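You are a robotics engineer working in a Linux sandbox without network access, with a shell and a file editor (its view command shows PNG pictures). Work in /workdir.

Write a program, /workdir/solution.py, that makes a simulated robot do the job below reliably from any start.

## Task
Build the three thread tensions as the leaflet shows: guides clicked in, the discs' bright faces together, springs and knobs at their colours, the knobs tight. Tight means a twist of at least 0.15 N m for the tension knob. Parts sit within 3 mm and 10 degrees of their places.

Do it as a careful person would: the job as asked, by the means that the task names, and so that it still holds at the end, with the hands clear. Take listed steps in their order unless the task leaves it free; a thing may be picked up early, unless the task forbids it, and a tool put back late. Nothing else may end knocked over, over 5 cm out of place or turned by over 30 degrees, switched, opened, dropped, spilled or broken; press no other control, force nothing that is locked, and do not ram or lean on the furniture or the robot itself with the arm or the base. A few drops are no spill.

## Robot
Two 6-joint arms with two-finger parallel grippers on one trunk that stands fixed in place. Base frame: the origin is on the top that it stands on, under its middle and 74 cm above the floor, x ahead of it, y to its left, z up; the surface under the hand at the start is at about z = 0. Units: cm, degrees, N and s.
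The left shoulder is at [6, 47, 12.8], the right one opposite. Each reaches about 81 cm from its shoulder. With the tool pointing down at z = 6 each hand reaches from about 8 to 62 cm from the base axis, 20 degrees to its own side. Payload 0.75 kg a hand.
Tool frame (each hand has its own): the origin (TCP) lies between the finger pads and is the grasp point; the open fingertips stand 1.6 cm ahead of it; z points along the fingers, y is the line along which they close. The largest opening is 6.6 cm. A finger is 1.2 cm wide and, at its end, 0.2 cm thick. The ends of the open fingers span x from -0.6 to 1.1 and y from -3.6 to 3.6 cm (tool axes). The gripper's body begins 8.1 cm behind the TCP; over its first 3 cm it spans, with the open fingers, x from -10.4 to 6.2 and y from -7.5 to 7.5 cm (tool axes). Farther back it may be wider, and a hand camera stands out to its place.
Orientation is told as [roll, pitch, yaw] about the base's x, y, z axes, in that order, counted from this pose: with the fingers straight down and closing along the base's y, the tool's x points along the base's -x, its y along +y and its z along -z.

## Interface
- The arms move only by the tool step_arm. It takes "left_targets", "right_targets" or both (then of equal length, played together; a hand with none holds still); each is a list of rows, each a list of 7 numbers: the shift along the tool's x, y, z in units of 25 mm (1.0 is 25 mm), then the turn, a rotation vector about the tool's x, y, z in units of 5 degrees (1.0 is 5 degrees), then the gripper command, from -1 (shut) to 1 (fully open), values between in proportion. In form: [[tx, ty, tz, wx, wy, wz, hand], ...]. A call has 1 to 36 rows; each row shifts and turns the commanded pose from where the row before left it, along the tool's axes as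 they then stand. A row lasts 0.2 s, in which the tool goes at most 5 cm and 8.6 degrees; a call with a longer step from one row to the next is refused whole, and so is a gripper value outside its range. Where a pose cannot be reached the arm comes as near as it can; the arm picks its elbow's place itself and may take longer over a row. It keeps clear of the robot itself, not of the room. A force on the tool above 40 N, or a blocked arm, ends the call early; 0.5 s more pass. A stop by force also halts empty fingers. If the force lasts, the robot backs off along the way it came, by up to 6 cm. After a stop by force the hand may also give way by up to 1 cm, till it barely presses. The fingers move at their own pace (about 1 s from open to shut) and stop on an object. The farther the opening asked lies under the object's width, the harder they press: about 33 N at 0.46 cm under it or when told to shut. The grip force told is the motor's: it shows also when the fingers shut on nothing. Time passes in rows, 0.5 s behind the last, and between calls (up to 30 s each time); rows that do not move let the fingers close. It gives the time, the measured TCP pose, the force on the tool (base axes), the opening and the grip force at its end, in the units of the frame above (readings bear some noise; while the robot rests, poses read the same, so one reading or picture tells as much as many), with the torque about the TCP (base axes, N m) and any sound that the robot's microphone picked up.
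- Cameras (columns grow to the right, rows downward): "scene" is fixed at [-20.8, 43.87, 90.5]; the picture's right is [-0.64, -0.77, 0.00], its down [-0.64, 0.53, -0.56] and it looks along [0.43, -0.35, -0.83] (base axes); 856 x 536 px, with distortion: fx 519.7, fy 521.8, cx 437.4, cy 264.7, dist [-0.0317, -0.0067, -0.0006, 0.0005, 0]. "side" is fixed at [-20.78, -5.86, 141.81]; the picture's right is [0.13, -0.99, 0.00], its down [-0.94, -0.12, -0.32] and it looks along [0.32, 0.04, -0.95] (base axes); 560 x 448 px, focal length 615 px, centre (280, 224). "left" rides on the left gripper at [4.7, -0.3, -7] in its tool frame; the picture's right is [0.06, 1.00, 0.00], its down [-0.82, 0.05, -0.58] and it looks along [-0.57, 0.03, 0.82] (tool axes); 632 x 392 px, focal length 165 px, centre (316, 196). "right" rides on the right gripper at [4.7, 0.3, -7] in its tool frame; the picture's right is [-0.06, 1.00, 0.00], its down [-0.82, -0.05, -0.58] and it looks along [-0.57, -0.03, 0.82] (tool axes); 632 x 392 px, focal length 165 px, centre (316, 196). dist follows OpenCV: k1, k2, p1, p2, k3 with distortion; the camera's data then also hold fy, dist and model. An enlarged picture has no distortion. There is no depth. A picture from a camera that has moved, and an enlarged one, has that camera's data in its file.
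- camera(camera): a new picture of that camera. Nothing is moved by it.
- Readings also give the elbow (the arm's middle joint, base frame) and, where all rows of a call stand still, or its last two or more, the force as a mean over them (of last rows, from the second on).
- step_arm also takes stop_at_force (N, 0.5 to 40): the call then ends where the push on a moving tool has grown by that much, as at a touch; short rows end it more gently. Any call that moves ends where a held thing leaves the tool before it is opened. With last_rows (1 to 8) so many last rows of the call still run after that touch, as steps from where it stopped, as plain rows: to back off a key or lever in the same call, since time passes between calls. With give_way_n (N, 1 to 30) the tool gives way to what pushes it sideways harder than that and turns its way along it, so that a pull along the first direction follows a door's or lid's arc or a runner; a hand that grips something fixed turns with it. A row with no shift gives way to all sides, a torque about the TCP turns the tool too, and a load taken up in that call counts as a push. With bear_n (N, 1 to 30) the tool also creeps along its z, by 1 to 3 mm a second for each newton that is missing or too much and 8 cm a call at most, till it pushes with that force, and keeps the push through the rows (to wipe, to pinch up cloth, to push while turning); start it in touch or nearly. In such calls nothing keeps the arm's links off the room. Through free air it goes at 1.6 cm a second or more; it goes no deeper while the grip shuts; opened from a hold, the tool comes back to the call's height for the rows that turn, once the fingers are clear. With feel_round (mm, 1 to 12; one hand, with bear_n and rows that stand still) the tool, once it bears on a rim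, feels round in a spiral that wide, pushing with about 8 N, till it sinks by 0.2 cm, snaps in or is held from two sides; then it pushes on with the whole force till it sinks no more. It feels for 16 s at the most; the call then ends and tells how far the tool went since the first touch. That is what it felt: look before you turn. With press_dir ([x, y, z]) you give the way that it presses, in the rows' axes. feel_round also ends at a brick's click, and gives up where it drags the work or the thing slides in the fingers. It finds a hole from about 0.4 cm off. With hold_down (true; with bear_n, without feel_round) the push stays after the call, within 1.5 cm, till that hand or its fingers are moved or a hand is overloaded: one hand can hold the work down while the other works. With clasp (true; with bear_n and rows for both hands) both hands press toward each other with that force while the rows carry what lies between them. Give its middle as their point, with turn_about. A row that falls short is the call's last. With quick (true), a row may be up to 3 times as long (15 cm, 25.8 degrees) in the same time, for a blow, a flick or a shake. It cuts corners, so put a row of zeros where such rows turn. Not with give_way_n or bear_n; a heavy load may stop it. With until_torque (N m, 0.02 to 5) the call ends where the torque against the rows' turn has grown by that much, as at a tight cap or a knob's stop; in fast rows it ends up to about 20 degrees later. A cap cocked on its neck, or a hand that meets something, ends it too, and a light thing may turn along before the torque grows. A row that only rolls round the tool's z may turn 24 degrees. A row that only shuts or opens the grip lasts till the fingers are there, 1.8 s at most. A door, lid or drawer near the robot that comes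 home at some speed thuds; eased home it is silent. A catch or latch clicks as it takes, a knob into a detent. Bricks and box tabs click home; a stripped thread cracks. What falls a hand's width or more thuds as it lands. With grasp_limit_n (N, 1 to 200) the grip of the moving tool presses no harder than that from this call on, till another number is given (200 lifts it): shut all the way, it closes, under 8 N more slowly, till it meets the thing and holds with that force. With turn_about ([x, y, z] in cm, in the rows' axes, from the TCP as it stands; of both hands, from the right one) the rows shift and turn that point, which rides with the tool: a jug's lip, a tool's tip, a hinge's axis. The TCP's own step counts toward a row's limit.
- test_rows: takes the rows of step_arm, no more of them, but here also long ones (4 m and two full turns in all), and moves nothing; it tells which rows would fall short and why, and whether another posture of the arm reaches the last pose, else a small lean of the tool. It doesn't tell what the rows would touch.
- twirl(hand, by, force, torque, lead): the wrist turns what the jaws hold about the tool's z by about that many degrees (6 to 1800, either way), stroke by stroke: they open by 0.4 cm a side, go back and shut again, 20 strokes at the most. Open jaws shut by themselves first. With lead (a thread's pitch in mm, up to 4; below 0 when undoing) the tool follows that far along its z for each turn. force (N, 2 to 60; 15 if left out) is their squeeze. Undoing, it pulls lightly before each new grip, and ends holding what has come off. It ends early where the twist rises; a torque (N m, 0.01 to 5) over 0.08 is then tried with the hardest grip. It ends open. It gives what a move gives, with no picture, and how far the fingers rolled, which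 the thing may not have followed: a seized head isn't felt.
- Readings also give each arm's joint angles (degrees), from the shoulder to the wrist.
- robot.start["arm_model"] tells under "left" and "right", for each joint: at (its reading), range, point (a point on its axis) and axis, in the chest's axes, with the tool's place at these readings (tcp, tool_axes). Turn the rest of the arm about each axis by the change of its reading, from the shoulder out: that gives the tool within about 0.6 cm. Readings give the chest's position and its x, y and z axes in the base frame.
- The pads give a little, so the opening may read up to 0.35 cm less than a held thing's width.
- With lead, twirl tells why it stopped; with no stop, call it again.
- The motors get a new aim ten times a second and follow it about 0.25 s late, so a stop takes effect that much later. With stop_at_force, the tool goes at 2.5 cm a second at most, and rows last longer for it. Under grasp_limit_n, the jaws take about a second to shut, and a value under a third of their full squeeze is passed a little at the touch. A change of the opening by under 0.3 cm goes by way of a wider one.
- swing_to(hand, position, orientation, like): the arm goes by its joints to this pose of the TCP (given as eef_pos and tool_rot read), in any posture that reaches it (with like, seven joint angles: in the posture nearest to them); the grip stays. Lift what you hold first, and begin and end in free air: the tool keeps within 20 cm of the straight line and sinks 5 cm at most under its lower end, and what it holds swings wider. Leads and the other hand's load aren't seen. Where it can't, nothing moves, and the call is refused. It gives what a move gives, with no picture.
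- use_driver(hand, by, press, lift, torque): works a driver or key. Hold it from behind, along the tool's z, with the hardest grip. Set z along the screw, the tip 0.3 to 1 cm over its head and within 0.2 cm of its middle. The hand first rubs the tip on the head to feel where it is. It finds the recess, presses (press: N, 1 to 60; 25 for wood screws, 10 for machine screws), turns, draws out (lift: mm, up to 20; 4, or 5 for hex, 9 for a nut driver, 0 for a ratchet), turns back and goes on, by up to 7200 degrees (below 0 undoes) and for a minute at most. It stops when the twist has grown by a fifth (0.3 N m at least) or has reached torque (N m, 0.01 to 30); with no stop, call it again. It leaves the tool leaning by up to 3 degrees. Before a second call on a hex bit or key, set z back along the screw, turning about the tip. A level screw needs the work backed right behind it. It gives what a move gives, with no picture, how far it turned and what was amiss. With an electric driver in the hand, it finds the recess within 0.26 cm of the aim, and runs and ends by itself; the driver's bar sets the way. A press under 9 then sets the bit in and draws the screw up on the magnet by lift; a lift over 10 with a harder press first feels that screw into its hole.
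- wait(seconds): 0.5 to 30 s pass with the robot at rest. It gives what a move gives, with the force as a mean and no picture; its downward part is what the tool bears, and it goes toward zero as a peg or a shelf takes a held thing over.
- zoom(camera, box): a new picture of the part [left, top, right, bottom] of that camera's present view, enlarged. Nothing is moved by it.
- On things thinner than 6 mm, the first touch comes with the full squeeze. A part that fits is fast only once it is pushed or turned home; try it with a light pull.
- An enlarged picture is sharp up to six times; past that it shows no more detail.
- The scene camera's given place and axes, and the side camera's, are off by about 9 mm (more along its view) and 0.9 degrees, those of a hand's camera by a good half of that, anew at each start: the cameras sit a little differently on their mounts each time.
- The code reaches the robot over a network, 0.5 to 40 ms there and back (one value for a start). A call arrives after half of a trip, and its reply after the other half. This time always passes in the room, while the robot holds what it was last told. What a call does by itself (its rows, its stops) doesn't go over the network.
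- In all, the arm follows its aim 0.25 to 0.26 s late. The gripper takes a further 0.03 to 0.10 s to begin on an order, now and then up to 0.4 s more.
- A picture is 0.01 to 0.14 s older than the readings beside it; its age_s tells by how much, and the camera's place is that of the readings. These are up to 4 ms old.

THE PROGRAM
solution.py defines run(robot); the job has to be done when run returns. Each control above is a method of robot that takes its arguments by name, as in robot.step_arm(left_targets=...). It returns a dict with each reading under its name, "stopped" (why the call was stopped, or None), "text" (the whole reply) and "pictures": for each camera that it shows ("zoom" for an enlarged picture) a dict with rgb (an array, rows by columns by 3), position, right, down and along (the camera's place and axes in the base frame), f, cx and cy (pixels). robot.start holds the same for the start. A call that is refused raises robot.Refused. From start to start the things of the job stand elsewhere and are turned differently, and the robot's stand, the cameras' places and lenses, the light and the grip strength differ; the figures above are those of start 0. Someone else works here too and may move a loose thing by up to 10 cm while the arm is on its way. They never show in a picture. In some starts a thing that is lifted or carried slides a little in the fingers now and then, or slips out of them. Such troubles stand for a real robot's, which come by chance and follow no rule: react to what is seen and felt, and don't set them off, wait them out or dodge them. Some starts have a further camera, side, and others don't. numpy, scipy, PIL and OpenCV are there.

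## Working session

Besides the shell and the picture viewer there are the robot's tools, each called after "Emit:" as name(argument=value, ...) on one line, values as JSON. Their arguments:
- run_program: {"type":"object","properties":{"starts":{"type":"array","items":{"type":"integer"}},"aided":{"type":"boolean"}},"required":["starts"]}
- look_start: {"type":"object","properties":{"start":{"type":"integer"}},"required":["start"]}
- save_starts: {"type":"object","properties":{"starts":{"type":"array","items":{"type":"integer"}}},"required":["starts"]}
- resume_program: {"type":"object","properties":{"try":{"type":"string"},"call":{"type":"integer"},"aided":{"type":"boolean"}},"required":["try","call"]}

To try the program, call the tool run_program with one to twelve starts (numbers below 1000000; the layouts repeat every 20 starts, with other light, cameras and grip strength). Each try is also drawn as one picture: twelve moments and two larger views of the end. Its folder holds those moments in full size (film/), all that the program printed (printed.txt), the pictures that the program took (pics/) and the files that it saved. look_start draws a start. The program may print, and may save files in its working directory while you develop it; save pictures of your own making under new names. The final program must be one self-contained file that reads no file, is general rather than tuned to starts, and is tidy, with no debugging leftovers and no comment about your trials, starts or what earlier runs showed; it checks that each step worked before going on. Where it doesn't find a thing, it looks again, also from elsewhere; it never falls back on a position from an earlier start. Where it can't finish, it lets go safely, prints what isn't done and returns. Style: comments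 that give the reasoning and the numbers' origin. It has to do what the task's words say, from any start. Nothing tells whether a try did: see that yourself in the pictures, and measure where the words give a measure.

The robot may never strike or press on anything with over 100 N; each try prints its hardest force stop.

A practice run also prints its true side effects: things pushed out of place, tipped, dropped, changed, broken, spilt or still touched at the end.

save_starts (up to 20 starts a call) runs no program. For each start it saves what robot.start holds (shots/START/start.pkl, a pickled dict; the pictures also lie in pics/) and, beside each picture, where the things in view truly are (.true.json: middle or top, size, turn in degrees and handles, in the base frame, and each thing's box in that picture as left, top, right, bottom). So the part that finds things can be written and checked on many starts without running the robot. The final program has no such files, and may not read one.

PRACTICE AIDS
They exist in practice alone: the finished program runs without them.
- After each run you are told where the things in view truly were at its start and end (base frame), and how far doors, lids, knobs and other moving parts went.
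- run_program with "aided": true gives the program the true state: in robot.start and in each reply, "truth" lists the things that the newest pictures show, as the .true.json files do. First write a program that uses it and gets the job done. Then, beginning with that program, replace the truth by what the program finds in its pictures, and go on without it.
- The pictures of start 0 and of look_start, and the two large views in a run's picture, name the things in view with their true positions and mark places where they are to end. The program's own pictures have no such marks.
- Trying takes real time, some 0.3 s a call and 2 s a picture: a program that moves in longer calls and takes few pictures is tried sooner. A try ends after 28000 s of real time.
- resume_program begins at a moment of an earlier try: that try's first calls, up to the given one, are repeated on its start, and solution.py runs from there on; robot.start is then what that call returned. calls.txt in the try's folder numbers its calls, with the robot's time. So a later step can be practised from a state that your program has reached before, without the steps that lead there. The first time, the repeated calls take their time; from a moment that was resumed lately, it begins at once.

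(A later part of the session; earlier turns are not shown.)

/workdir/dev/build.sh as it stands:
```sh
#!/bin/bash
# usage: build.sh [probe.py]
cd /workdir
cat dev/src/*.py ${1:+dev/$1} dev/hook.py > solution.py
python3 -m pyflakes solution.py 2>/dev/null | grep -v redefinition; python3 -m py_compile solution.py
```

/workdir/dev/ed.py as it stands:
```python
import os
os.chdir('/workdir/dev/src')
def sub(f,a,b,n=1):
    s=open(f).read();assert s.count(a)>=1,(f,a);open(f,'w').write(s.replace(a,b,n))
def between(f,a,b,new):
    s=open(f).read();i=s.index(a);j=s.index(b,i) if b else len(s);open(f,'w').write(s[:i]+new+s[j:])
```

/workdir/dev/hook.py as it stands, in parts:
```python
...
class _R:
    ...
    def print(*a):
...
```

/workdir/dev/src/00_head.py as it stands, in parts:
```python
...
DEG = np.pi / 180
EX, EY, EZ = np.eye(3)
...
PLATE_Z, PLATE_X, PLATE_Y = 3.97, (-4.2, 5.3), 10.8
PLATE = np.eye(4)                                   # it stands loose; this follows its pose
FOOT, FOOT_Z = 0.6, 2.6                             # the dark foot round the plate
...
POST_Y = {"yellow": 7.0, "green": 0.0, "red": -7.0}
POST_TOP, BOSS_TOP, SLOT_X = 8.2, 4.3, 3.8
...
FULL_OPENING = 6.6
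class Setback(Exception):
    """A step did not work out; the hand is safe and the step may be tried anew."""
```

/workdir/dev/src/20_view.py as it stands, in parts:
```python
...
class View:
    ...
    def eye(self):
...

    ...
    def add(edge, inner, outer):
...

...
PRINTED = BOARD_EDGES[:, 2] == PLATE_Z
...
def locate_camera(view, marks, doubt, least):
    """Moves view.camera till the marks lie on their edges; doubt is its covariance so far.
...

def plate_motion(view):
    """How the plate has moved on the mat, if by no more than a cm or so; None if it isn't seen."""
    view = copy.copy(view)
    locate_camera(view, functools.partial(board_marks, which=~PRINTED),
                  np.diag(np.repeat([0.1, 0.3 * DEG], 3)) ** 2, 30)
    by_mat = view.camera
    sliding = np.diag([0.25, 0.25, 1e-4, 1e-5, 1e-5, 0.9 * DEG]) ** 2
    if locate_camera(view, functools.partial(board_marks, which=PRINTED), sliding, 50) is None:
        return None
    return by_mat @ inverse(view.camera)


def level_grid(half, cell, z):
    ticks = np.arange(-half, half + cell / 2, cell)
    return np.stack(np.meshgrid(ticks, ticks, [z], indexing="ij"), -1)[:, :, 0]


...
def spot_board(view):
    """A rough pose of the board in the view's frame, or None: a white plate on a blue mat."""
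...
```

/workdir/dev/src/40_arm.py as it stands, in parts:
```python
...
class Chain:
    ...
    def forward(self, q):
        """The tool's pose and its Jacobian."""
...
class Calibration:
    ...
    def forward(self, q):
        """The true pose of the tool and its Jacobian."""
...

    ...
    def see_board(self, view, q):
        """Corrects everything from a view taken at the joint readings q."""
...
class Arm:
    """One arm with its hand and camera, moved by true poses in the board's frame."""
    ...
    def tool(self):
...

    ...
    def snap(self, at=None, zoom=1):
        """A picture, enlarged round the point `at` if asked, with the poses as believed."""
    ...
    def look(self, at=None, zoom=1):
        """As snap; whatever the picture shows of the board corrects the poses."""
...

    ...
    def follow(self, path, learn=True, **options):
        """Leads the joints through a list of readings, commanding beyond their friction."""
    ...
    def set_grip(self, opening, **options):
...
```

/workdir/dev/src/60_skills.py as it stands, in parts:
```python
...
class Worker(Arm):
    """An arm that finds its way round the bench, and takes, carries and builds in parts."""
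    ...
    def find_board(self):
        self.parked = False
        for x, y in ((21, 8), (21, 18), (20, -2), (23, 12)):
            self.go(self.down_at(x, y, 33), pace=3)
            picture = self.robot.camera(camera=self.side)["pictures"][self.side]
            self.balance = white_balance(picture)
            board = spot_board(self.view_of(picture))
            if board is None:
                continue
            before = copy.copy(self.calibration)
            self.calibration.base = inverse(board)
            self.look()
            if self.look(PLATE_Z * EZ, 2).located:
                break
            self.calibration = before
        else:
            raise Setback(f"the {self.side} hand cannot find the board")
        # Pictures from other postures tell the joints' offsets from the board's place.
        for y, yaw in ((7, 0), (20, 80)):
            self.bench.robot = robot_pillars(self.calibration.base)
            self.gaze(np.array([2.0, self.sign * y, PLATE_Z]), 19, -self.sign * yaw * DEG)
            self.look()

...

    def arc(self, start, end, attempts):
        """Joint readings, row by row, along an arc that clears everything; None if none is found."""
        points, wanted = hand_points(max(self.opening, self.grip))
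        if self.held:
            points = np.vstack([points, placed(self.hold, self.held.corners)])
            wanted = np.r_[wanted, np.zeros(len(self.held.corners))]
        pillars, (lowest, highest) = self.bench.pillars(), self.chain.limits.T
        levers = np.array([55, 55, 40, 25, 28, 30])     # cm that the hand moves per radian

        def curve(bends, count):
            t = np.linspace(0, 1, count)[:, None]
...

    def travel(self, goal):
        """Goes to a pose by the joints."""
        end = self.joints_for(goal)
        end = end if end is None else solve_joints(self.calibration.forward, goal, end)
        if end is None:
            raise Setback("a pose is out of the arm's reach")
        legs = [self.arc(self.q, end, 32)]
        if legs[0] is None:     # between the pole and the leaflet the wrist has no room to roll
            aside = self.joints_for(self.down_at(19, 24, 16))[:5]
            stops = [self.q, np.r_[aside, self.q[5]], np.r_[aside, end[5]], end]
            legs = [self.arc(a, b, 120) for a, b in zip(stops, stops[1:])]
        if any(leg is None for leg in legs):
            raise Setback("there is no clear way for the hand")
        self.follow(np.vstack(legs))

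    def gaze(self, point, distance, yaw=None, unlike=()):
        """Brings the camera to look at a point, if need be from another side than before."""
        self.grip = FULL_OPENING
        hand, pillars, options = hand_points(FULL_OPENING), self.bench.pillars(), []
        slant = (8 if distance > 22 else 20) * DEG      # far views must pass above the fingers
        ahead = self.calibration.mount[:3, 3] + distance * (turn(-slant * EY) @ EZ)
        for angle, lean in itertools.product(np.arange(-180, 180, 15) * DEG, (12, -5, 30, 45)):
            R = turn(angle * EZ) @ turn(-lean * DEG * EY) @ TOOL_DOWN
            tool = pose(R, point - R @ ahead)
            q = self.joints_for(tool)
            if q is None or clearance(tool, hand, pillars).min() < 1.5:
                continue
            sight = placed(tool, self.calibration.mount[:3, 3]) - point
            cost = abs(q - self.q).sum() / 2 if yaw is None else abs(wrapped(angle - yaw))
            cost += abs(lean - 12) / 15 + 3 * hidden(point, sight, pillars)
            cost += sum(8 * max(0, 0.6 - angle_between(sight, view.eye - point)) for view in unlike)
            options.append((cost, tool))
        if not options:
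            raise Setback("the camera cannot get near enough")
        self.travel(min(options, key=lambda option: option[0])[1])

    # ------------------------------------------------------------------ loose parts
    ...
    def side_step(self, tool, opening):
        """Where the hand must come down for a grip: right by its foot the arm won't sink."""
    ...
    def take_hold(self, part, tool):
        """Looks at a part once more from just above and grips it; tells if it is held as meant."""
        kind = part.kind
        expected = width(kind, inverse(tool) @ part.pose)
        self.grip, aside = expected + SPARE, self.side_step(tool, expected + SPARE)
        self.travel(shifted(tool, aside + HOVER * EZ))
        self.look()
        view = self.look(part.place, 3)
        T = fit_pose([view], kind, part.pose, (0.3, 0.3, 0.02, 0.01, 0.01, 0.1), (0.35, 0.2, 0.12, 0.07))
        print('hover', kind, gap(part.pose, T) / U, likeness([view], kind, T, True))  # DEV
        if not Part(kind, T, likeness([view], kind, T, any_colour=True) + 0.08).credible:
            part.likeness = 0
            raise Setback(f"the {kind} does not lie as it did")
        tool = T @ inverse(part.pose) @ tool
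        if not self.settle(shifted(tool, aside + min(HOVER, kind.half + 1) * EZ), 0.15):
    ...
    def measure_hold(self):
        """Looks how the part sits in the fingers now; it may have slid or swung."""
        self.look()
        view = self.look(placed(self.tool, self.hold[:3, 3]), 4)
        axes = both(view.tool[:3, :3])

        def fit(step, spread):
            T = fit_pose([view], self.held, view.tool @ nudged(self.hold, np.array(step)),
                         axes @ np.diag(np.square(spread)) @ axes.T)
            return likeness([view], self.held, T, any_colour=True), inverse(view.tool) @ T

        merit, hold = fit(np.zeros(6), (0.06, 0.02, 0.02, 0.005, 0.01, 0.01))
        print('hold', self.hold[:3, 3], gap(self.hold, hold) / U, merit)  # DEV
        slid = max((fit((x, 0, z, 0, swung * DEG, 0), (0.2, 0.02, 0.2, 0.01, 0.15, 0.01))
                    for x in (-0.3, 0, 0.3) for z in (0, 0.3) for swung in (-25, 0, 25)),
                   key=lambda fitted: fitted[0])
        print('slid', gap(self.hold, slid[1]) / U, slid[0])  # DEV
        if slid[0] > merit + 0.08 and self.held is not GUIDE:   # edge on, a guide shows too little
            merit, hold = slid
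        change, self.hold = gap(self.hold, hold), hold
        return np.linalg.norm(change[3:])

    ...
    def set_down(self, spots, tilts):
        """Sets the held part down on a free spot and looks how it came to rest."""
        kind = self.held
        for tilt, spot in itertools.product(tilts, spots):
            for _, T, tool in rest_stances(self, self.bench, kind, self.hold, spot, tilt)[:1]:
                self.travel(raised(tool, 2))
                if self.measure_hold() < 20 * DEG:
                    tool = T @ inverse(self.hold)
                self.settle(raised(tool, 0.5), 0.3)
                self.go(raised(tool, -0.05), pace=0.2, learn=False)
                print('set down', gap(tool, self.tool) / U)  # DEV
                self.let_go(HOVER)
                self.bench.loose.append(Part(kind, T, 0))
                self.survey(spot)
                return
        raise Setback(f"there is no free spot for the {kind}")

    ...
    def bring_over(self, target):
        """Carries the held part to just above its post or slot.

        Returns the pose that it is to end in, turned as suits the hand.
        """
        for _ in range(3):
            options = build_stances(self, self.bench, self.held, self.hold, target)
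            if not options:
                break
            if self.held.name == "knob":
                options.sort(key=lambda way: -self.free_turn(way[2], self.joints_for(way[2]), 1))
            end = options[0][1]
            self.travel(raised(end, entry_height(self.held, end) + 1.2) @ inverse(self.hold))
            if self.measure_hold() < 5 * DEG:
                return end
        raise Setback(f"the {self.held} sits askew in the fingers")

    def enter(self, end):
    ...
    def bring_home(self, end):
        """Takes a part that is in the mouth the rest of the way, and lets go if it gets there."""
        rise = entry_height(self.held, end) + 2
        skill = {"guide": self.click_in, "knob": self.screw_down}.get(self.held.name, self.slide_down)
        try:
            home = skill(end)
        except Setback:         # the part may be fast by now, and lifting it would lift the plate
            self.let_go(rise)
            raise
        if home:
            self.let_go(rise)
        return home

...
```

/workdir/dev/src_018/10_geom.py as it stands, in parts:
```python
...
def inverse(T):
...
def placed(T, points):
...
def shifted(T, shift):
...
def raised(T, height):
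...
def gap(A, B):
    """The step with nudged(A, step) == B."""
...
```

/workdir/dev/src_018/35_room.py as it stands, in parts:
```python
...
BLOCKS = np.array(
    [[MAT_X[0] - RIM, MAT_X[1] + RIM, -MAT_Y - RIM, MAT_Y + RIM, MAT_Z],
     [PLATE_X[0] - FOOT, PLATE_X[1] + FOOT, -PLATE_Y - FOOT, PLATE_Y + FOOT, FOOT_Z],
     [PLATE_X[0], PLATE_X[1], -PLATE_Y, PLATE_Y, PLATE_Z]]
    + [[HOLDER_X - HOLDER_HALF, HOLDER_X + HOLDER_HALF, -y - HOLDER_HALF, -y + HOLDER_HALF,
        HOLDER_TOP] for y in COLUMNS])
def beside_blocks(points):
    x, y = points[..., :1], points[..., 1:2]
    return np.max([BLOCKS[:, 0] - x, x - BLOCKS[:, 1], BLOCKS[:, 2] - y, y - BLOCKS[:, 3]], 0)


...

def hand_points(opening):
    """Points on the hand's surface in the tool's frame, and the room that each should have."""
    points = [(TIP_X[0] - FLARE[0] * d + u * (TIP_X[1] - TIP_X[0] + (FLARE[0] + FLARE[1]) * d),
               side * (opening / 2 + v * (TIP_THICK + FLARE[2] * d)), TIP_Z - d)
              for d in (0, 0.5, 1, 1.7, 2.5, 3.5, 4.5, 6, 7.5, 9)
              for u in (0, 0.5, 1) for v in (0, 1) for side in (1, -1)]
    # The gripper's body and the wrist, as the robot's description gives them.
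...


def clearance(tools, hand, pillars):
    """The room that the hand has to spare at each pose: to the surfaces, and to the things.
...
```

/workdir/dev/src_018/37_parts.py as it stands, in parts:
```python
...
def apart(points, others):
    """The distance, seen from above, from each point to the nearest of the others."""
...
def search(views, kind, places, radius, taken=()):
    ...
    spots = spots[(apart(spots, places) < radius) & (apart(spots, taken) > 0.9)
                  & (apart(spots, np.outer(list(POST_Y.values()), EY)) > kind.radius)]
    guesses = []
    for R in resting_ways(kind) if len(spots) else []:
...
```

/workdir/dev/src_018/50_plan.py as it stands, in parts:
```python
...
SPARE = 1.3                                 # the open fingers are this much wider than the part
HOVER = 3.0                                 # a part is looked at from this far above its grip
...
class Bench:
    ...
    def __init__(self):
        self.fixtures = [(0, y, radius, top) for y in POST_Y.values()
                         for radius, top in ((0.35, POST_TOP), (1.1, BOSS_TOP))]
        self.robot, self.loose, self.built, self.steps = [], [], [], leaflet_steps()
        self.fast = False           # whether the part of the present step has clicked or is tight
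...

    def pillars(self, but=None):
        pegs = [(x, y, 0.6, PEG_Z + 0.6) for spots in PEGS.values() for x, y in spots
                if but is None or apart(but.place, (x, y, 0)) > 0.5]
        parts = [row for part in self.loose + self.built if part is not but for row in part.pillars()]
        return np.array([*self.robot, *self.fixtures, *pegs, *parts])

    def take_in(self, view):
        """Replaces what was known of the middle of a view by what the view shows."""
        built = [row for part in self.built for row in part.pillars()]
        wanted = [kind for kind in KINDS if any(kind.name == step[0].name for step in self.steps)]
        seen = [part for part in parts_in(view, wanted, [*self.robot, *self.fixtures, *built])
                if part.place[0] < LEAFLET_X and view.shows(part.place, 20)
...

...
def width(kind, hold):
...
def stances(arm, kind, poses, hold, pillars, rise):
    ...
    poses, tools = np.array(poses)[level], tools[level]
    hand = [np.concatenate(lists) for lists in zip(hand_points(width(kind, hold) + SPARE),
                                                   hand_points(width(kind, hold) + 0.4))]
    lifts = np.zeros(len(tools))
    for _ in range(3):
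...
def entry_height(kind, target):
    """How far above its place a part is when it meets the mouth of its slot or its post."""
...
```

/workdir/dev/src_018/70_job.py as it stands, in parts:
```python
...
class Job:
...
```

View /workdir/view/m1.jpg

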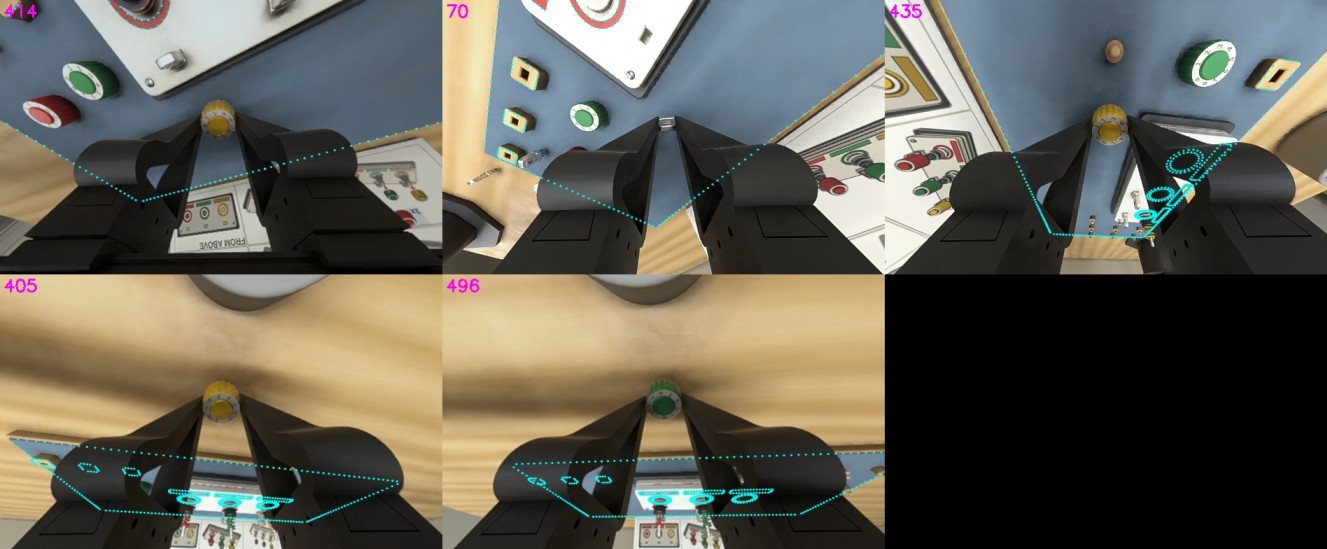

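```bash
cd /workdir; cat > /tmp/e4.py <<'EOF'
import sys;sys.path.insert(0,'/workdir/dev')
from ed import *
between('20_view.py','def plate_motion(','def level_grid(','''def plate_pose(view, guess):
    """The plate's pose on the mat, given a guess that is good to a cm; None if it is not there."""
    if guess is None:
        return None
    view = copy.copy(view)
    locate_camera(view, functools.partial(board_marks, which=~PRINTED),
                  np.diag(np.repeat([0.1, 0.3 * DEG], 3)) ** 2, 30)
    by_mat, view.camera = view.camera, PLATE @ inverse(guess) @ view.camera
    sliding = np.diag([0.25, 0.25, 1e-4, 1e-5, 1e-5, 0.9 * DEG]) ** 2
    if locate_camera(view, functools.partial(board_marks, which=PRINTED), sliding, 50) is None:
        return None
    return by_mat @ inverse(view.camera) @ PLATE


''')
sub('35_room.py','''    x, y = points[..., :1], points[..., 1:2]
''','''    """How far each point lies outside each block, seen from above."""
    from_plate = (points[..., :2] - PLATE[:2, 3]) @ PLATE[:2, :2]
    x, y = (np.where(BLOCKS[:, 4] >= FOOT_Z, from_plate[..., i, None], points[..., i, None])
            for i in (0, 1))
''')
sub('35_room.py','''def hand_points(''','''def posts():
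    return placed(PLATE, np.outer(list(POST_Y.values()), EY))


def hand_points(''')
sub('35_room.py','''def hand_points(opening):''','''def hand_points(*openings):''')
sub('35_room.py','''              for d in (0, 0.5, 1, 1.7, 2.5, 3.5, 4.5, 6, 7.5, 9)
''','''              for opening in openings for d in (0, 0.5, 1, 1.7, 2.5, 3.5, 4.5, 6, 7.5, 9)
''')
sub('50_plan.py','''    hand = [np.concatenate(lists) for lists in zip(hand_points(width(kind, hold) + SPARE),
                                                   hand_points(width(kind, hold) + 0.4))]
''','''    hand = hand_points(width(kind, hold) + SPARE, width(kind, hold) + 0.4)
''')
sub('37_parts.py','apart(spots, np.outer(list(POST_Y.values()), EY))','apart(spots, posts())')
between('50_plan.py','        self.fixtures = [','        self.robot, self.loose','')
sub('50_plan.py','''    def pillars(self, but=None):
''','''    def note_plate(self, T):
        """Takes the plate to be at this pose, if that is further off than pictures scatter."""
        motion = T @ inverse(PLATE)
        if np.linalg.norm(placed(motion, posts()) - posts(), axis=1).max() > 0.15:
            print('plate moved', gap(PLATE, T) / U)  # DEV
            for moved in [PLATE, *(step[1] for step in self.steps), *(p.pose for p in self.built)]:
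                moved[:] = motion @ moved

    def fixtures(self):
        """As pillars: the robot, the posts with their bosses, and what has been built."""
        stacks = [(x, y, radius, top) for x, y, _ in posts()
                  for radius, top in ((0.35, POST_TOP), (1.1, BOSS_TOP))]
        return [*self.robot, *stacks, *(row for part in self.built for row in part.pillars())]

    def pillars(self, but=None):
''')
sub('50_plan.py','''        parts = [row for part in self.loose + self.built if part is not but for row in part.pillars()]
        return np.array([*self.robot, *self.fixtures, *pegs, *parts])
''','''        parts = [row for part in self.loose if part is not but for row in part.pillars()]
        return np.array(self.fixtures() + pegs + parts)
''')
sub('50_plan.py','''        built = [row for part in self.built for row in part.pillars()]
''','')
sub('50_plan.py','[*self.robot, *self.fixtures, *built])','self.fixtures())')
# travel with a new opening
sub('60_skills.py','''    def arc(self, start, end, attempts):''','''    def arc(self, start, end, opening, attempts):''')
sub('60_skills.py','hand_points(max(self.opening, self.grip))','hand_points(max(self.opening, opening or 0))')
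sub('60_skills.py','''    def travel(self, goal):
        """Goes to a pose by the joints."""
''','''    def travel(self, goal, opening=None):
        """Goes to a pose by the joints; the fingers take a new opening once they have room."""
''')
sub('60_skills.py','self.arc(self.q, end, 32)','self.arc(self.q, end, opening, 32)')
sub('60_skills.py','self.arc(a, b, 120)','self.arc(a, b, opening, 120)')
sub('60_skills.py','''        self.follow(np.vstack(legs))
''','''        path = np.vstack(legs)
        if opening not in (None, self.grip):
            tools = [self.calibration.forward(q)[0] for q in [self.q, *path[:-1]]]
            sweep = hand_points(*np.linspace(self.opening, opening, 6))
            room = clearance(tools, sweep, self.bench.pillars()).min(0)
            first = np.argmax(room >= min(0.5, room.max()))
            if first:
                self.follow(path[:first])
            self.grip, path = opening, path[first:]
        self.follow(path)
''')
sub('60_skills.py','''        self.grip = FULL_OPENING
        hand, pillars''','''        hand, pillars''')
sub('60_skills.py','''        self.travel(min(options, key=lambda option: option[0])[1])
''','''        best = min(options, key=lambda option: option[0])[1]
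        self.travel(best, None if self.held else FULL_OPENING)

    def look_at_plate(self):
        """A wide look from over the plate; False if the hand had to go and find it anew."""
        view = self.snap()
        seen = near = plate_pose(view, PLATE)
        if near is None:
            self.gaze(placed(PLATE, PLATE_Z * EZ), 32, 0)
            view = self.snap()
            seen = plate_pose(view, spot_board(view))
        if seen is None:
            raise Setback("the plate is not to be seen")
        self.bench.note_plate(seen)
        self.calibration.see_board(view, self.q)
        return near is not None
''')
sub('60_skills.py','''        self.grip, aside = expected + SPARE, self.side_step(tool, expected + SPARE)
        self.travel(shifted(tool, aside + HOVER * EZ))
''','''        aside = self.side_step(tool, expected + SPARE)
        self.travel(shifted(tool, aside + HOVER * EZ), expected + SPARE)
''')
sub('60_skills.py','''        self.look()
        view = self.look(placed(self.tool, self.hold[:3, 3]), 4)
''','''        view = self.look(placed(self.tool, self.hold[:3, 3]), 4)
''')
sub('60_skills.py','''                if self.measure_hold() < 20 * DEG:''','''                self.look()
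                if self.measure_hold() < 20 * DEG:''')
sub('60_skills.py','''            end = options[0][1]
            self.travel(raised(end, entry_height(self.held, end) + 1.2) @ inverse(self.hold))
            if self.measure_hold() < 5 * DEG:
                return end
''','''            end = options[0][1]
            spin = inverse(target) @ end
            self.travel(raised(end, entry_height(self.held, end) + 1.2) @ inverse(self.hold))
            if self.look_at_plate() and self.measure_hold() < 5 * DEG:
                return target @ spin
''')
sub('60_skills.py','''            self.look()
            views, parts = [''','''            self.look_at_plate()
            views, parts = [''')
sub('60_skills.py','''        rise = entry_height(self.held, end) + 2
''','''        rise = max(entry_height(self.held, end) + 2, 4.5)       # the tips end above the posts
''')
EOF
python3 /tmp/e4.py; bash dev/build.sh pg.py; grep -n "rise" dev/src/*.py
```

```text
dev/src/50_plan.py:91:def stances(arm, kind, poses, hold, pillars, rise):
dev/src/50_plan.py:95:    from `rise` above.  It keeps its tips off the ground, but they must reach round the part.
dev/src/50_plan.py:112:        q, low = arm.joints_for(raised(tools[i], rise)), arm.joints_for(tools[i])
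dev/src/50_plan.py:134:    rise, pillars = entry_height(kind, target) + 1.5, bench.pillars()
dev/src/50_plan.py:135:    if kind.name == "knob" and arm.joints_for(raised(target @ pose(TOOL_DOWN), rise + 2)) is None:
dev/src/50_plan.py:138:    return stances(arm, kind, kind.alike(target), hold, pillars, rise)
dev/src/60_skills.py:247:    def let_go(self, rise):
dev/src/60_skills.py:250:        self.go(raised(self.tool, rise), pace=1.0)
dev/src/60_skills.py:329:        rise = max(entry_height(self.held, end) + 2, 4.5)       # the tips end above the posts
dev/src/60_skills.py:334:            self.let_go(rise)
dev/src/60_skills.py:337:            self.let_go(rise)
```

```bash
cd /workdir; python3 - <<'EOF'
import sys;sys.path.insert(0,'/workdir/dev')
from ed import *
sub('50_plan.py','''        self.robot, self.loose, self.built, self.steps =''','''        PLATE[:] = np.eye(4)
        self.robot, self.loose, self.built, self.steps =''')
EOF
cat > dev/ps.py <<'EOF'


# probe: one tension only, each part is dropped once somewhere on its way
DEV_T=2600;DEV_SETBACKS=22
_S={'rng':None,'done':set(),'post':None}
_do=Job.do_step
def _step(self,kind,target):
    if _S['rng'] is None:
        _S['rng']=np.random.default_rng(int(self.arms[0].picture['rgb'].sum())%100000+globals().get('SEED',0))
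        _S['post']=_S['rng'].choice([7,0,-7])
        self.bench.steps.sort(key=lambda s:abs(s[1][1,3]-_S['post'])>1)
        kind,target=self.bench.steps[0][:2]
    return abs(target[1,3]-_S['post'])<3 and _do(self,kind,target)
Job.do_step=_step
_bo=Worker.bring_over
def _bring(self,target):
    if self.held not in _S['done']:
        _S['done'].add(self.held);_S['armed']=True
    try:return _bo(self,target)
    finally:_S['armed']=False
Worker.bring_over=_bring
def _follow(self,path,learn=True,**k):
    if _S.get('armed'):
        _S['armed']=False;cut=max(1,int(_S['rng'].uniform(-.1,1)*len(path)))
        Arm.follow(self,path[:cut]);print('DROP',self.held,(self.tool@self.hold)[:3,3])
        self.set_grip(self.opening+.8);self.set_grip(0)
        path=path[cut-1:]
    return Arm.follow(self,path,learn,**k)
Worker.follow=_follow
EOF
bash dev/build.sh ps.py
```

```text
(no output)
```

Emit:
run_program(starts=[5,6,7,8,13,14], aided=true)

```text
start 5: the program ran to its end; ended at 889 s after 390 calls; force stops 0; side effects: none; picture: runs/020_start5/film.png
truly, at the start (base frame, cm): tension disc middle [16.5, 6.5, 2.3], turned -90.0 degrees; tension disc middle [23.0, 6.5, 2.3], turned -90.0 degrees; spring seat middle [29.5, 6.5, 2.5], turned -90.0 degrees; tension spring middle [29.5, -31.3, 2.9], turned -90.0 degrees; tension disc middle [16.5, 12.3, 2.3], turned -90.0 degrees; tension disc middle [23.0, 12.3, 2.3], turned -90.0 degrees; spring seat middle [29.5, 12.3, 2.5], turned -90.0 degrees; tension spring middle [29.5, -37.1, 2.9], turned -90.0 degrees; tension disc middle [16.5, 18.1, 2.3], turned -90.0 degrees; tension disc middle [23.0, 18.1, 2.3], turned -90.0 degrees; spring seat middle [29.5, 18.1, 2.5], turned -90.0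 degrees; tension spring middle [29.5, -25.5, 2.9], turned -90.0 degrees; tension knob middle [23.9, -44.0, 1.1], turned 162.0 degrees; thread guide middle [7.3, -26.1, 1.5], turned -107.0 degrees; tension knob middle [22.5, -25.5, 2.4], turned -90.0 degrees; thread guide middle [12.2, -30.1, 2.8], turned -164.0 degrees
truly, at the end (base frame, cm): tension disc middle [17.2, 5.8, 2.2], turned -98.0 degrees; tension disc middle [20.2, -9.5, 4.4], turned 116.0 degrees; spring seat middle [20.2, -9.5, 5.0], turned 84.0 degrees; tension spring middle [29.5, -31.3, 2.9], turned -90.0 degrees; tension disc middle [16.5, 12.3, 2.3], turned -90.0 degrees; tension disc middle [23.0, 12.3, 2.3], turned -90.0 degrees; spring seat middle [29.5, 12.3, 2.5], turned -90.0 degrees; tension spring middle [20.3, -9.6, 6.1], turned 101.0 degrees; tension disc middle [16.5, 18.1, 2.3], turned -90.0 degrees; tension disc middle [23.0, 18.1, 2.3], turned -90.0 degrees; spring seat middle [29.5, 18.1, 2.5], turned -90.0 degrees; tension spring middle [29.5, -25.5, 2.9], turned -90.0 degrees; tension knob middle [23.9, -44.0, 1.1], turned 162.0 degrees; thread guide middle [8.5, -21.4, 0.7], turned -98.0 degrees; tension knob middle [20.2, -9.5, 8.0], turned 145.0 degrees; thread guide middle [24.0, -9.5, 4.5], turned -90.0 degrees

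start 6: the program ran to its end; ended at 2611 s after 657 calls; force stops 0; side effects: none; picture: runs/020_start6/film.png
truly, at the start (base frame, cm): tension disc middle [16.5, 16.5, 2.3], turned -90.0 degrees; tension disc middle [23.0, 16.5, 2.3], turned -90.0 degrees; spring seat middle [29.5, 16.5, 2.5], turned -90.0 degrees; tension spring middle [29.5, -21.3, 2.9], turned -90.0 degrees; tension disc middle [16.5, 22.3, 2.3], turned -90.0 degrees; tension disc middle [23.0, 22.3, 2.3], turned -90.0 degrees; spring seat middle [29.5, 22.3, 2.5], turned -90.0 degrees; tension spring middle [29.5, -27.1, 2.9], turned -90.0 degrees; tension disc middle [16.5, 28.1, 2.3], turned -90.0 degrees; tension disc middle [23.0, 28.1, 2.3], turned -90.0 degrees; spring seat middle [29.5, 28.1, 2.5], turned -90.0 degrees; tension spring middle [29.5, -15.5, 2.9], turned -90.0 degrees; tension knob middle [27.6, -35.5, 1.1], turned -114.0 degrees; thread guide middle [16.0, -15.5, 2.9], turned -90.0 degrees; tension knob middle [22.5, -15.5, 2.4], turned -90.0 degrees; thread guide middle [18.8, -17.3, 2.8], turned 153.0 degrees
truly, at the end (base frame, cm): tension disc middle [18.2, 7.6, 4.3], turned -65.0 degrees; tension disc middle [20.2, 0.5, 4.5], turned -114.0 degrees; spring seat middle [20.2, 0.5, 5.0], turned 180.0 degrees; tension spring middle [29.5, -21.3, 2.9], turned -90.0 degrees; tension disc middle [16.5, 22.3, 2.3], turned -90.0 degrees; tension disc middle [23.0, 22.3, 2.3], turned -90.0 degrees; spring seat middle [29.5, 22.3, 2.5], turned -90.0 degrees; tension spring middle [20.1, 0.5, 6.2], turned -131.0 degrees; tension disc middle [16.5, 28.1, 2.3], turned -90.0 degrees; tension disc middle [23.0, 28.1, 2.3], turned -90.0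 degrees; spring seat middle [29.5, 28.1, 2.5], turned -90.0 degrees; tension spring middle [29.5, -15.5, 2.9], turned -90.0 degrees; tension knob middle [27.6, -35.5, 1.1], turned -114.0 degrees; thread guide middle [16.0, -15.5, 2.9], turned -90.0 degrees; tension knob middle [23.3, -16.5, 2.4], turned 79.0 degrees; thread guide middle [20.5, -13.9, 1.7], turned 156.0 degrees
copy();r=old(self,*a,**k);after(self,r,pre,a,k);return r
                        ~~~^^^^^^^^^^^^^
  File "solution.py", line 1010, in look
    view = self.snap(at, zoom)
  File "solution.py", line 1954, in new
    pre=self.q.copy();r=old(self,*a,**k);after(self,r,pre,a,k);return r
                        ~~~^^^^^^^^^^^^^
  File "solution.py", line 1000, in snap
    picture = self.robot.zoom(camera=self.side, box=box)["pictures"]["zoom"]
              ~~~~~~~~~~~~~~~^^^^^^^^^^^^^^^^^^^^^^^^^^^
  File "solution.py", line 1961, in g
    if s.t>DEV_T or _SET[0]>DEV_SETBACKS:raise RuntimeError('dev cap')
                                         ^^^^^^^^^^^^^^^^^^^^^^^^^^^^^
RuntimeError: dev cap

start 7: the program ran to its end; ended at 709 s after 351 calls; force stops 0; side effects: none; picture: runs/020_start7/film.png
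truly, at the start (base frame, cm): tension disc middle [16.5, 21.5, 2.3], turned -90.0 degrees; tension disc middle [23.0, 21.5, 2.3], turned -90.0 degrees; spring seat middle [29.5, 21.5, 2.5], turned -90.0 degrees; tension spring middle [29.5, -16.3, 2.9], turned -90.0 degrees; tension disc middle [16.5, 27.3, 2.3], turned -90.0 degrees; tension disc middle [23.0, 27.3, 2.3], turned -90.0 degrees; spring seat middle [29.5, 27.3, 2.5], turned -90.0 degrees; tension spring middle [29.5, -22.1, 2.9], turned -90.0 degrees; tension disc middle [16.5, 33.1, 2.3], turned -90.0 degrees; tension disc middle [23.0, 33.1, 2.3], turned -90.0 degrees; spring seat middle [29.5, 33.1, 2.5], turned -90.0 degrees; tension spring middle [29.5, -10.5, 2.9], turned -90.0 degrees; tension knob middle [23.9, -29.6, 1.1], turned 2.0 degrees; thread guide middle [10.7, -12.4, 1.5], turned -169.0 degrees; tension knob middle [19.9, -9.8, 2.4], turned 97.0 degrees; thread guide middle [9.9, -19.4, 1.5], turned 148.0 degrees
truly, at the end (base frame, cm): tension disc middle [23.6, -4.5, 4.8], turned 46.0 degrees; tension disc middle [24.1, -0.8, 4.1], turned 39.0 degrees; spring seat middle [29.6, 21.4, 2.5], turned -90.0 degrees; tension spring middle [29.6, -16.4, 2.9], turned -90.0 degrees; tension disc middle [16.6, 27.1, 2.3], turned -90.0 degrees; tension disc middle [23.1, 27.1, 2.3], turned -90.0 degrees; spring seat middle [29.6, 27.2, 2.5], turned -90.0 degrees; tension spring middle [29.7, -22.2, 2.9], turned -90.0 degrees; tension disc middle [23.1, 32.9, 2.3], turned -90.0 degrees; spring seat middle [29.6, 33.0, 2.5], turned -90.0 degrees; tension spring middle [29.6, -10.6, 2.9], turned -90.0 degrees; tension knob middle [23.9, -29.6, 1.1], turned 2.0 degrees; thread guide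 middle [25.5, -3.4, 4.4], turned -85.0 degrees; tension knob middle [20.4, -10.8, 2.4], turned 84.0 degrees; thread guide middle [27.4, -4.1, 4.5], turned 92.0 degrees; tension knob middle [21.5, -20.7, 2.4], turned 103.0 degrees

start 8: the program ran to its end; ended at 974 s after 443 calls; force stops 0; side effects: none; picture: runs/020_start8/film.png
truly, at the start (base frame, cm): tension disc middle [21.5, 16.5, 2.3], turned -90.0 degrees; tension disc middle [28.0, 16.5, 2.3], turned -90.0 degrees; spring seat middle [34.5, 16.5, 2.5], turned -90.0 degrees; tension spring middle [34.5, -21.3, 2.9], turned -90.0 degrees; tension disc middle [21.5, 22.3, 2.3], turned -90.0 degrees; tension disc middle [28.0, 22.3, 2.3], turned -90.0 degrees; spring seat middle [34.5, 22.3, 2.5], turned -90.0 degrees; tension spring middle [34.5, -27.1, 2.9], turned -90.0 degrees; tension disc middle [21.5, 28.1, 2.3], turned -90.0 degrees; tension disc middle [28.0, 28.1, 2.3], turned -90.0 degrees; spring seat middle [34.5, 28.1, 2.5], turned -90.0 degrees; tension spring middle [34.5, -15.5, 2.9], turned -90.0 degrees; tension knob middle [32.2, -32.1, 1.1], turned -171.0 degrees; thread guide middle [15.7, -16.6, 1.5], turned -40.0 degrees; tension knob middle [27.5, -15.5, 2.4], turned -90.0 degrees; thread guide middle [15.6, -21.6, 1.5], turned 46.0 degrees
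truly, at the end (base frame, cm): tension disc middle [22.6, 13.1, 2.0], turned -76.0 degrees; tension disc middle [25.2, 0.6, 4.4], turned -22.0 degrees; spring seat middle [25.2, 0.6, 5.0], turned 138.0 degrees; tension spring middle [34.5, -21.3, 2.9], turned -90.0 degrees; tension disc middle [21.5, 22.3, 2.3], turned -90.0 degrees; tension disc middle [28.0, 22.3, 2.3], turned -90.0 degrees; spring seat middle [34.5, 22.3, 2.5], turned -90.0 degrees; tension spring middle [25.3, 0.6, 6.1], turned -70.0 degrees; tension disc middle [21.5, 28.1, 2.3], turned -90.0 degrees; tension disc middle [28.0, 28.1, 2.3], turned -90.0 degrees; spring seat middle [34.5, 28.1, 2.5], turned -90.0 degrees; tension spring middle [34.5, -15.5, 2.9], turned -90.0 degrees; tension knob middle [32.2, -32.1, 1.1], turned -171.0 degrees; thread guide middle [17.9, -8.2, 1.7], turned 177.0 degrees; tension knob middle [25.2, 0.5, 8.0], turned 68.0 degrees; thread guide middle [29.0, 0.5, 4.5], turned 90.0 degrees

start 13: the program ran to its end; ended at 1240 s after 491 calls; force stops 0; side effects: none; picture: runs/020_start13/film.png
truly, at the start (base frame, cm): tension disc middle [11.5, 21.5, 2.3], turned -90.0 degrees; tension disc middle [18.0, 21.5, 2.3], turned -90.0 degrees; spring seat middle [24.5, 21.5, 2.5], turned -90.0 degrees; tension spring middle [24.5, -16.3, 2.9], turned -90.0 degrees; tension disc middle [11.5, 27.3, 2.3], turned -90.0 degrees; tension disc middle [18.0, 27.3, 2.3], turned -90.0 degrees; spring seat middle [24.5, 27.3, 2.5], turned -90.0 degrees; tension spring middle [24.5, -22.1, 2.9], turned -90.0 degrees; tension disc middle [11.5, 33.1, 2.3], turned -90.0 degrees; tension disc middle [18.0, 33.1, 2.3], turned -90.0 degrees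; spring seat middle [24.5, 33.1, 2.5], turned -90.0 degrees; tension spring middle [24.5, -10.5, 2.9], turned -90.0 degrees; tension knob middle [17.5, -22.1, 2.4], turned -90.0 degrees; thread guide middle [1.1, -10.3, 1.5], turned 142.0 degrees; tension knob middle [17.2, -9.7, 2.4], turned 83.0 degrees; thread guide middle [6.3, -14.1, 1.5], turned 66.0 degrees
truly, at the end (base frame, cm): tension disc middle [12.9, 13.4, 4.1], turned -67.0 degrees; tension disc middle [15.2, 5.5, 4.4], turned -150.0 degrees; spring seat middle [15.2, 5.5, 5.0], turned -153.0 degrees; tension spring middle [24.5, -16.3, 2.9], turned -90.0 degrees; tension disc middle [11.5, 27.3, 2.3], turned -90.0 degrees; tension disc middle [18.0, 27.3, 2.3], turned -90.0 degrees; spring seat middle [24.5, 27.3, 2.5], turned -90.0 degrees; tension spring middle [15.1, 5.6, 6.1], turned 79.0 degrees; tension disc middle [11.5, 33.1, 2.3], turned -90.0 degrees; tension disc middle [18.0, 33.1, 2.3], turned -90.0 degrees; spring seat middle [24.5, 33.1, 2.5], turned -90.0 degrees; tension spring middle [24.5, -10.5, 2.9], turned -90.0 degrees; tension knob middle [17.5, -22.1, 2.4], turned -90.0 degrees; thread guide middle [19.0, 5.5, 4.5], turned 90.0 degrees; tension knob middle [15.2, 5.5, 8.0], turned -168.0 degrees; thread guide middle [1.9, -11.7, 0.7], turned 62.0 degrees

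start 14: the program ran to its end; ended at 492 s after 238 calls; force stops 0; side effects: none; picture: runs/020_start14/film.png
truly, at the start (base frame, cm): tension disc middle [16.5, 16.5, 2.3], turned -90.0 degrees; tension disc middle [23.0, 16.5, 2.3], turned -90.0 degrees; spring seat middle [29.5, 16.5, 2.5], turned -90.0 degrees; tension spring middle [29.5, -21.3, 2.9], turned -90.0 degrees; tension disc middle [16.5, 22.3, 2.3], turned -90.0 degrees; tension disc middle [23.0, 22.3, 2.3], turned -90.0 degrees; spring seat middle [29.5, 22.3, 2.5], turned -90.0 degrees; tension spring middle [29.5, -27.1, 2.9], turned -90.0 degrees; tension disc middle [16.5, 28.1, 2.3], turned -90.0 degrees; tension disc middle [23.0, 28.1, 2.3], turned -90.0 degrees; spring seat middle [29.5, 28.1, 2.5], turned -90.0 degrees; tension spring middle [29.5, -15.5, 2.9], turned -90.0 degrees; tension knob middle [20.9, -36.2, 1.1], turned -64.0 degrees; thread guide middle [12.8, -19.1, 2.8], turned 162.0 degrees; tension knob middle [22.5, -15.5, 2.4], turned -90.0 degrees; thread guide middle [6.3, -24.6, 1.5], turned 12.0 degrees
truly, at the end (base frame, cm): tension disc middle [17.0, 14.5, 1.5], turned -85.0 degrees; tension disc middle [25.8, 15.7, 1.5], turned -94.0 degrees; spring seat middle [29.5, 16.5, 2.5], turned -90.0 degrees; tension spring middle [29.5, -21.3, 2.9], turned -90.0 degrees; tension disc middle [16.5, 22.3, 2.3], turned -90.0 degrees; tension disc middle [23.0, 22.3, 2.3], turned -90.0 degrees; spring seat middle [29.5, 22.3, 2.5], turned -90.0 degrees; tension spring middle [29.5, -27.1, 2.9], turned -90.0 degrees; tension disc middle [16.5, 28.1, 2.3], turned -90.0 degrees; tension disc middle [23.0, 28.1, 2.3], turned -90.0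 degrees; spring seat middle [29.5, 28.1, 2.5], turned -90.0 degrees; tension spring middle [29.5, -15.5, 2.9], turned -90.0 degrees; tension knob middle [20.9, -36.2, 1.1], turned -64.0 degrees; thread guide middle [19.8, -12.0, 2.0], turned -173.0 degrees; tension knob middle [22.5, -15.5, 2.4], turned -90.0 degrees; thread guide middle [24.0, -6.5, 4.5], turned 90.0 degrees
```

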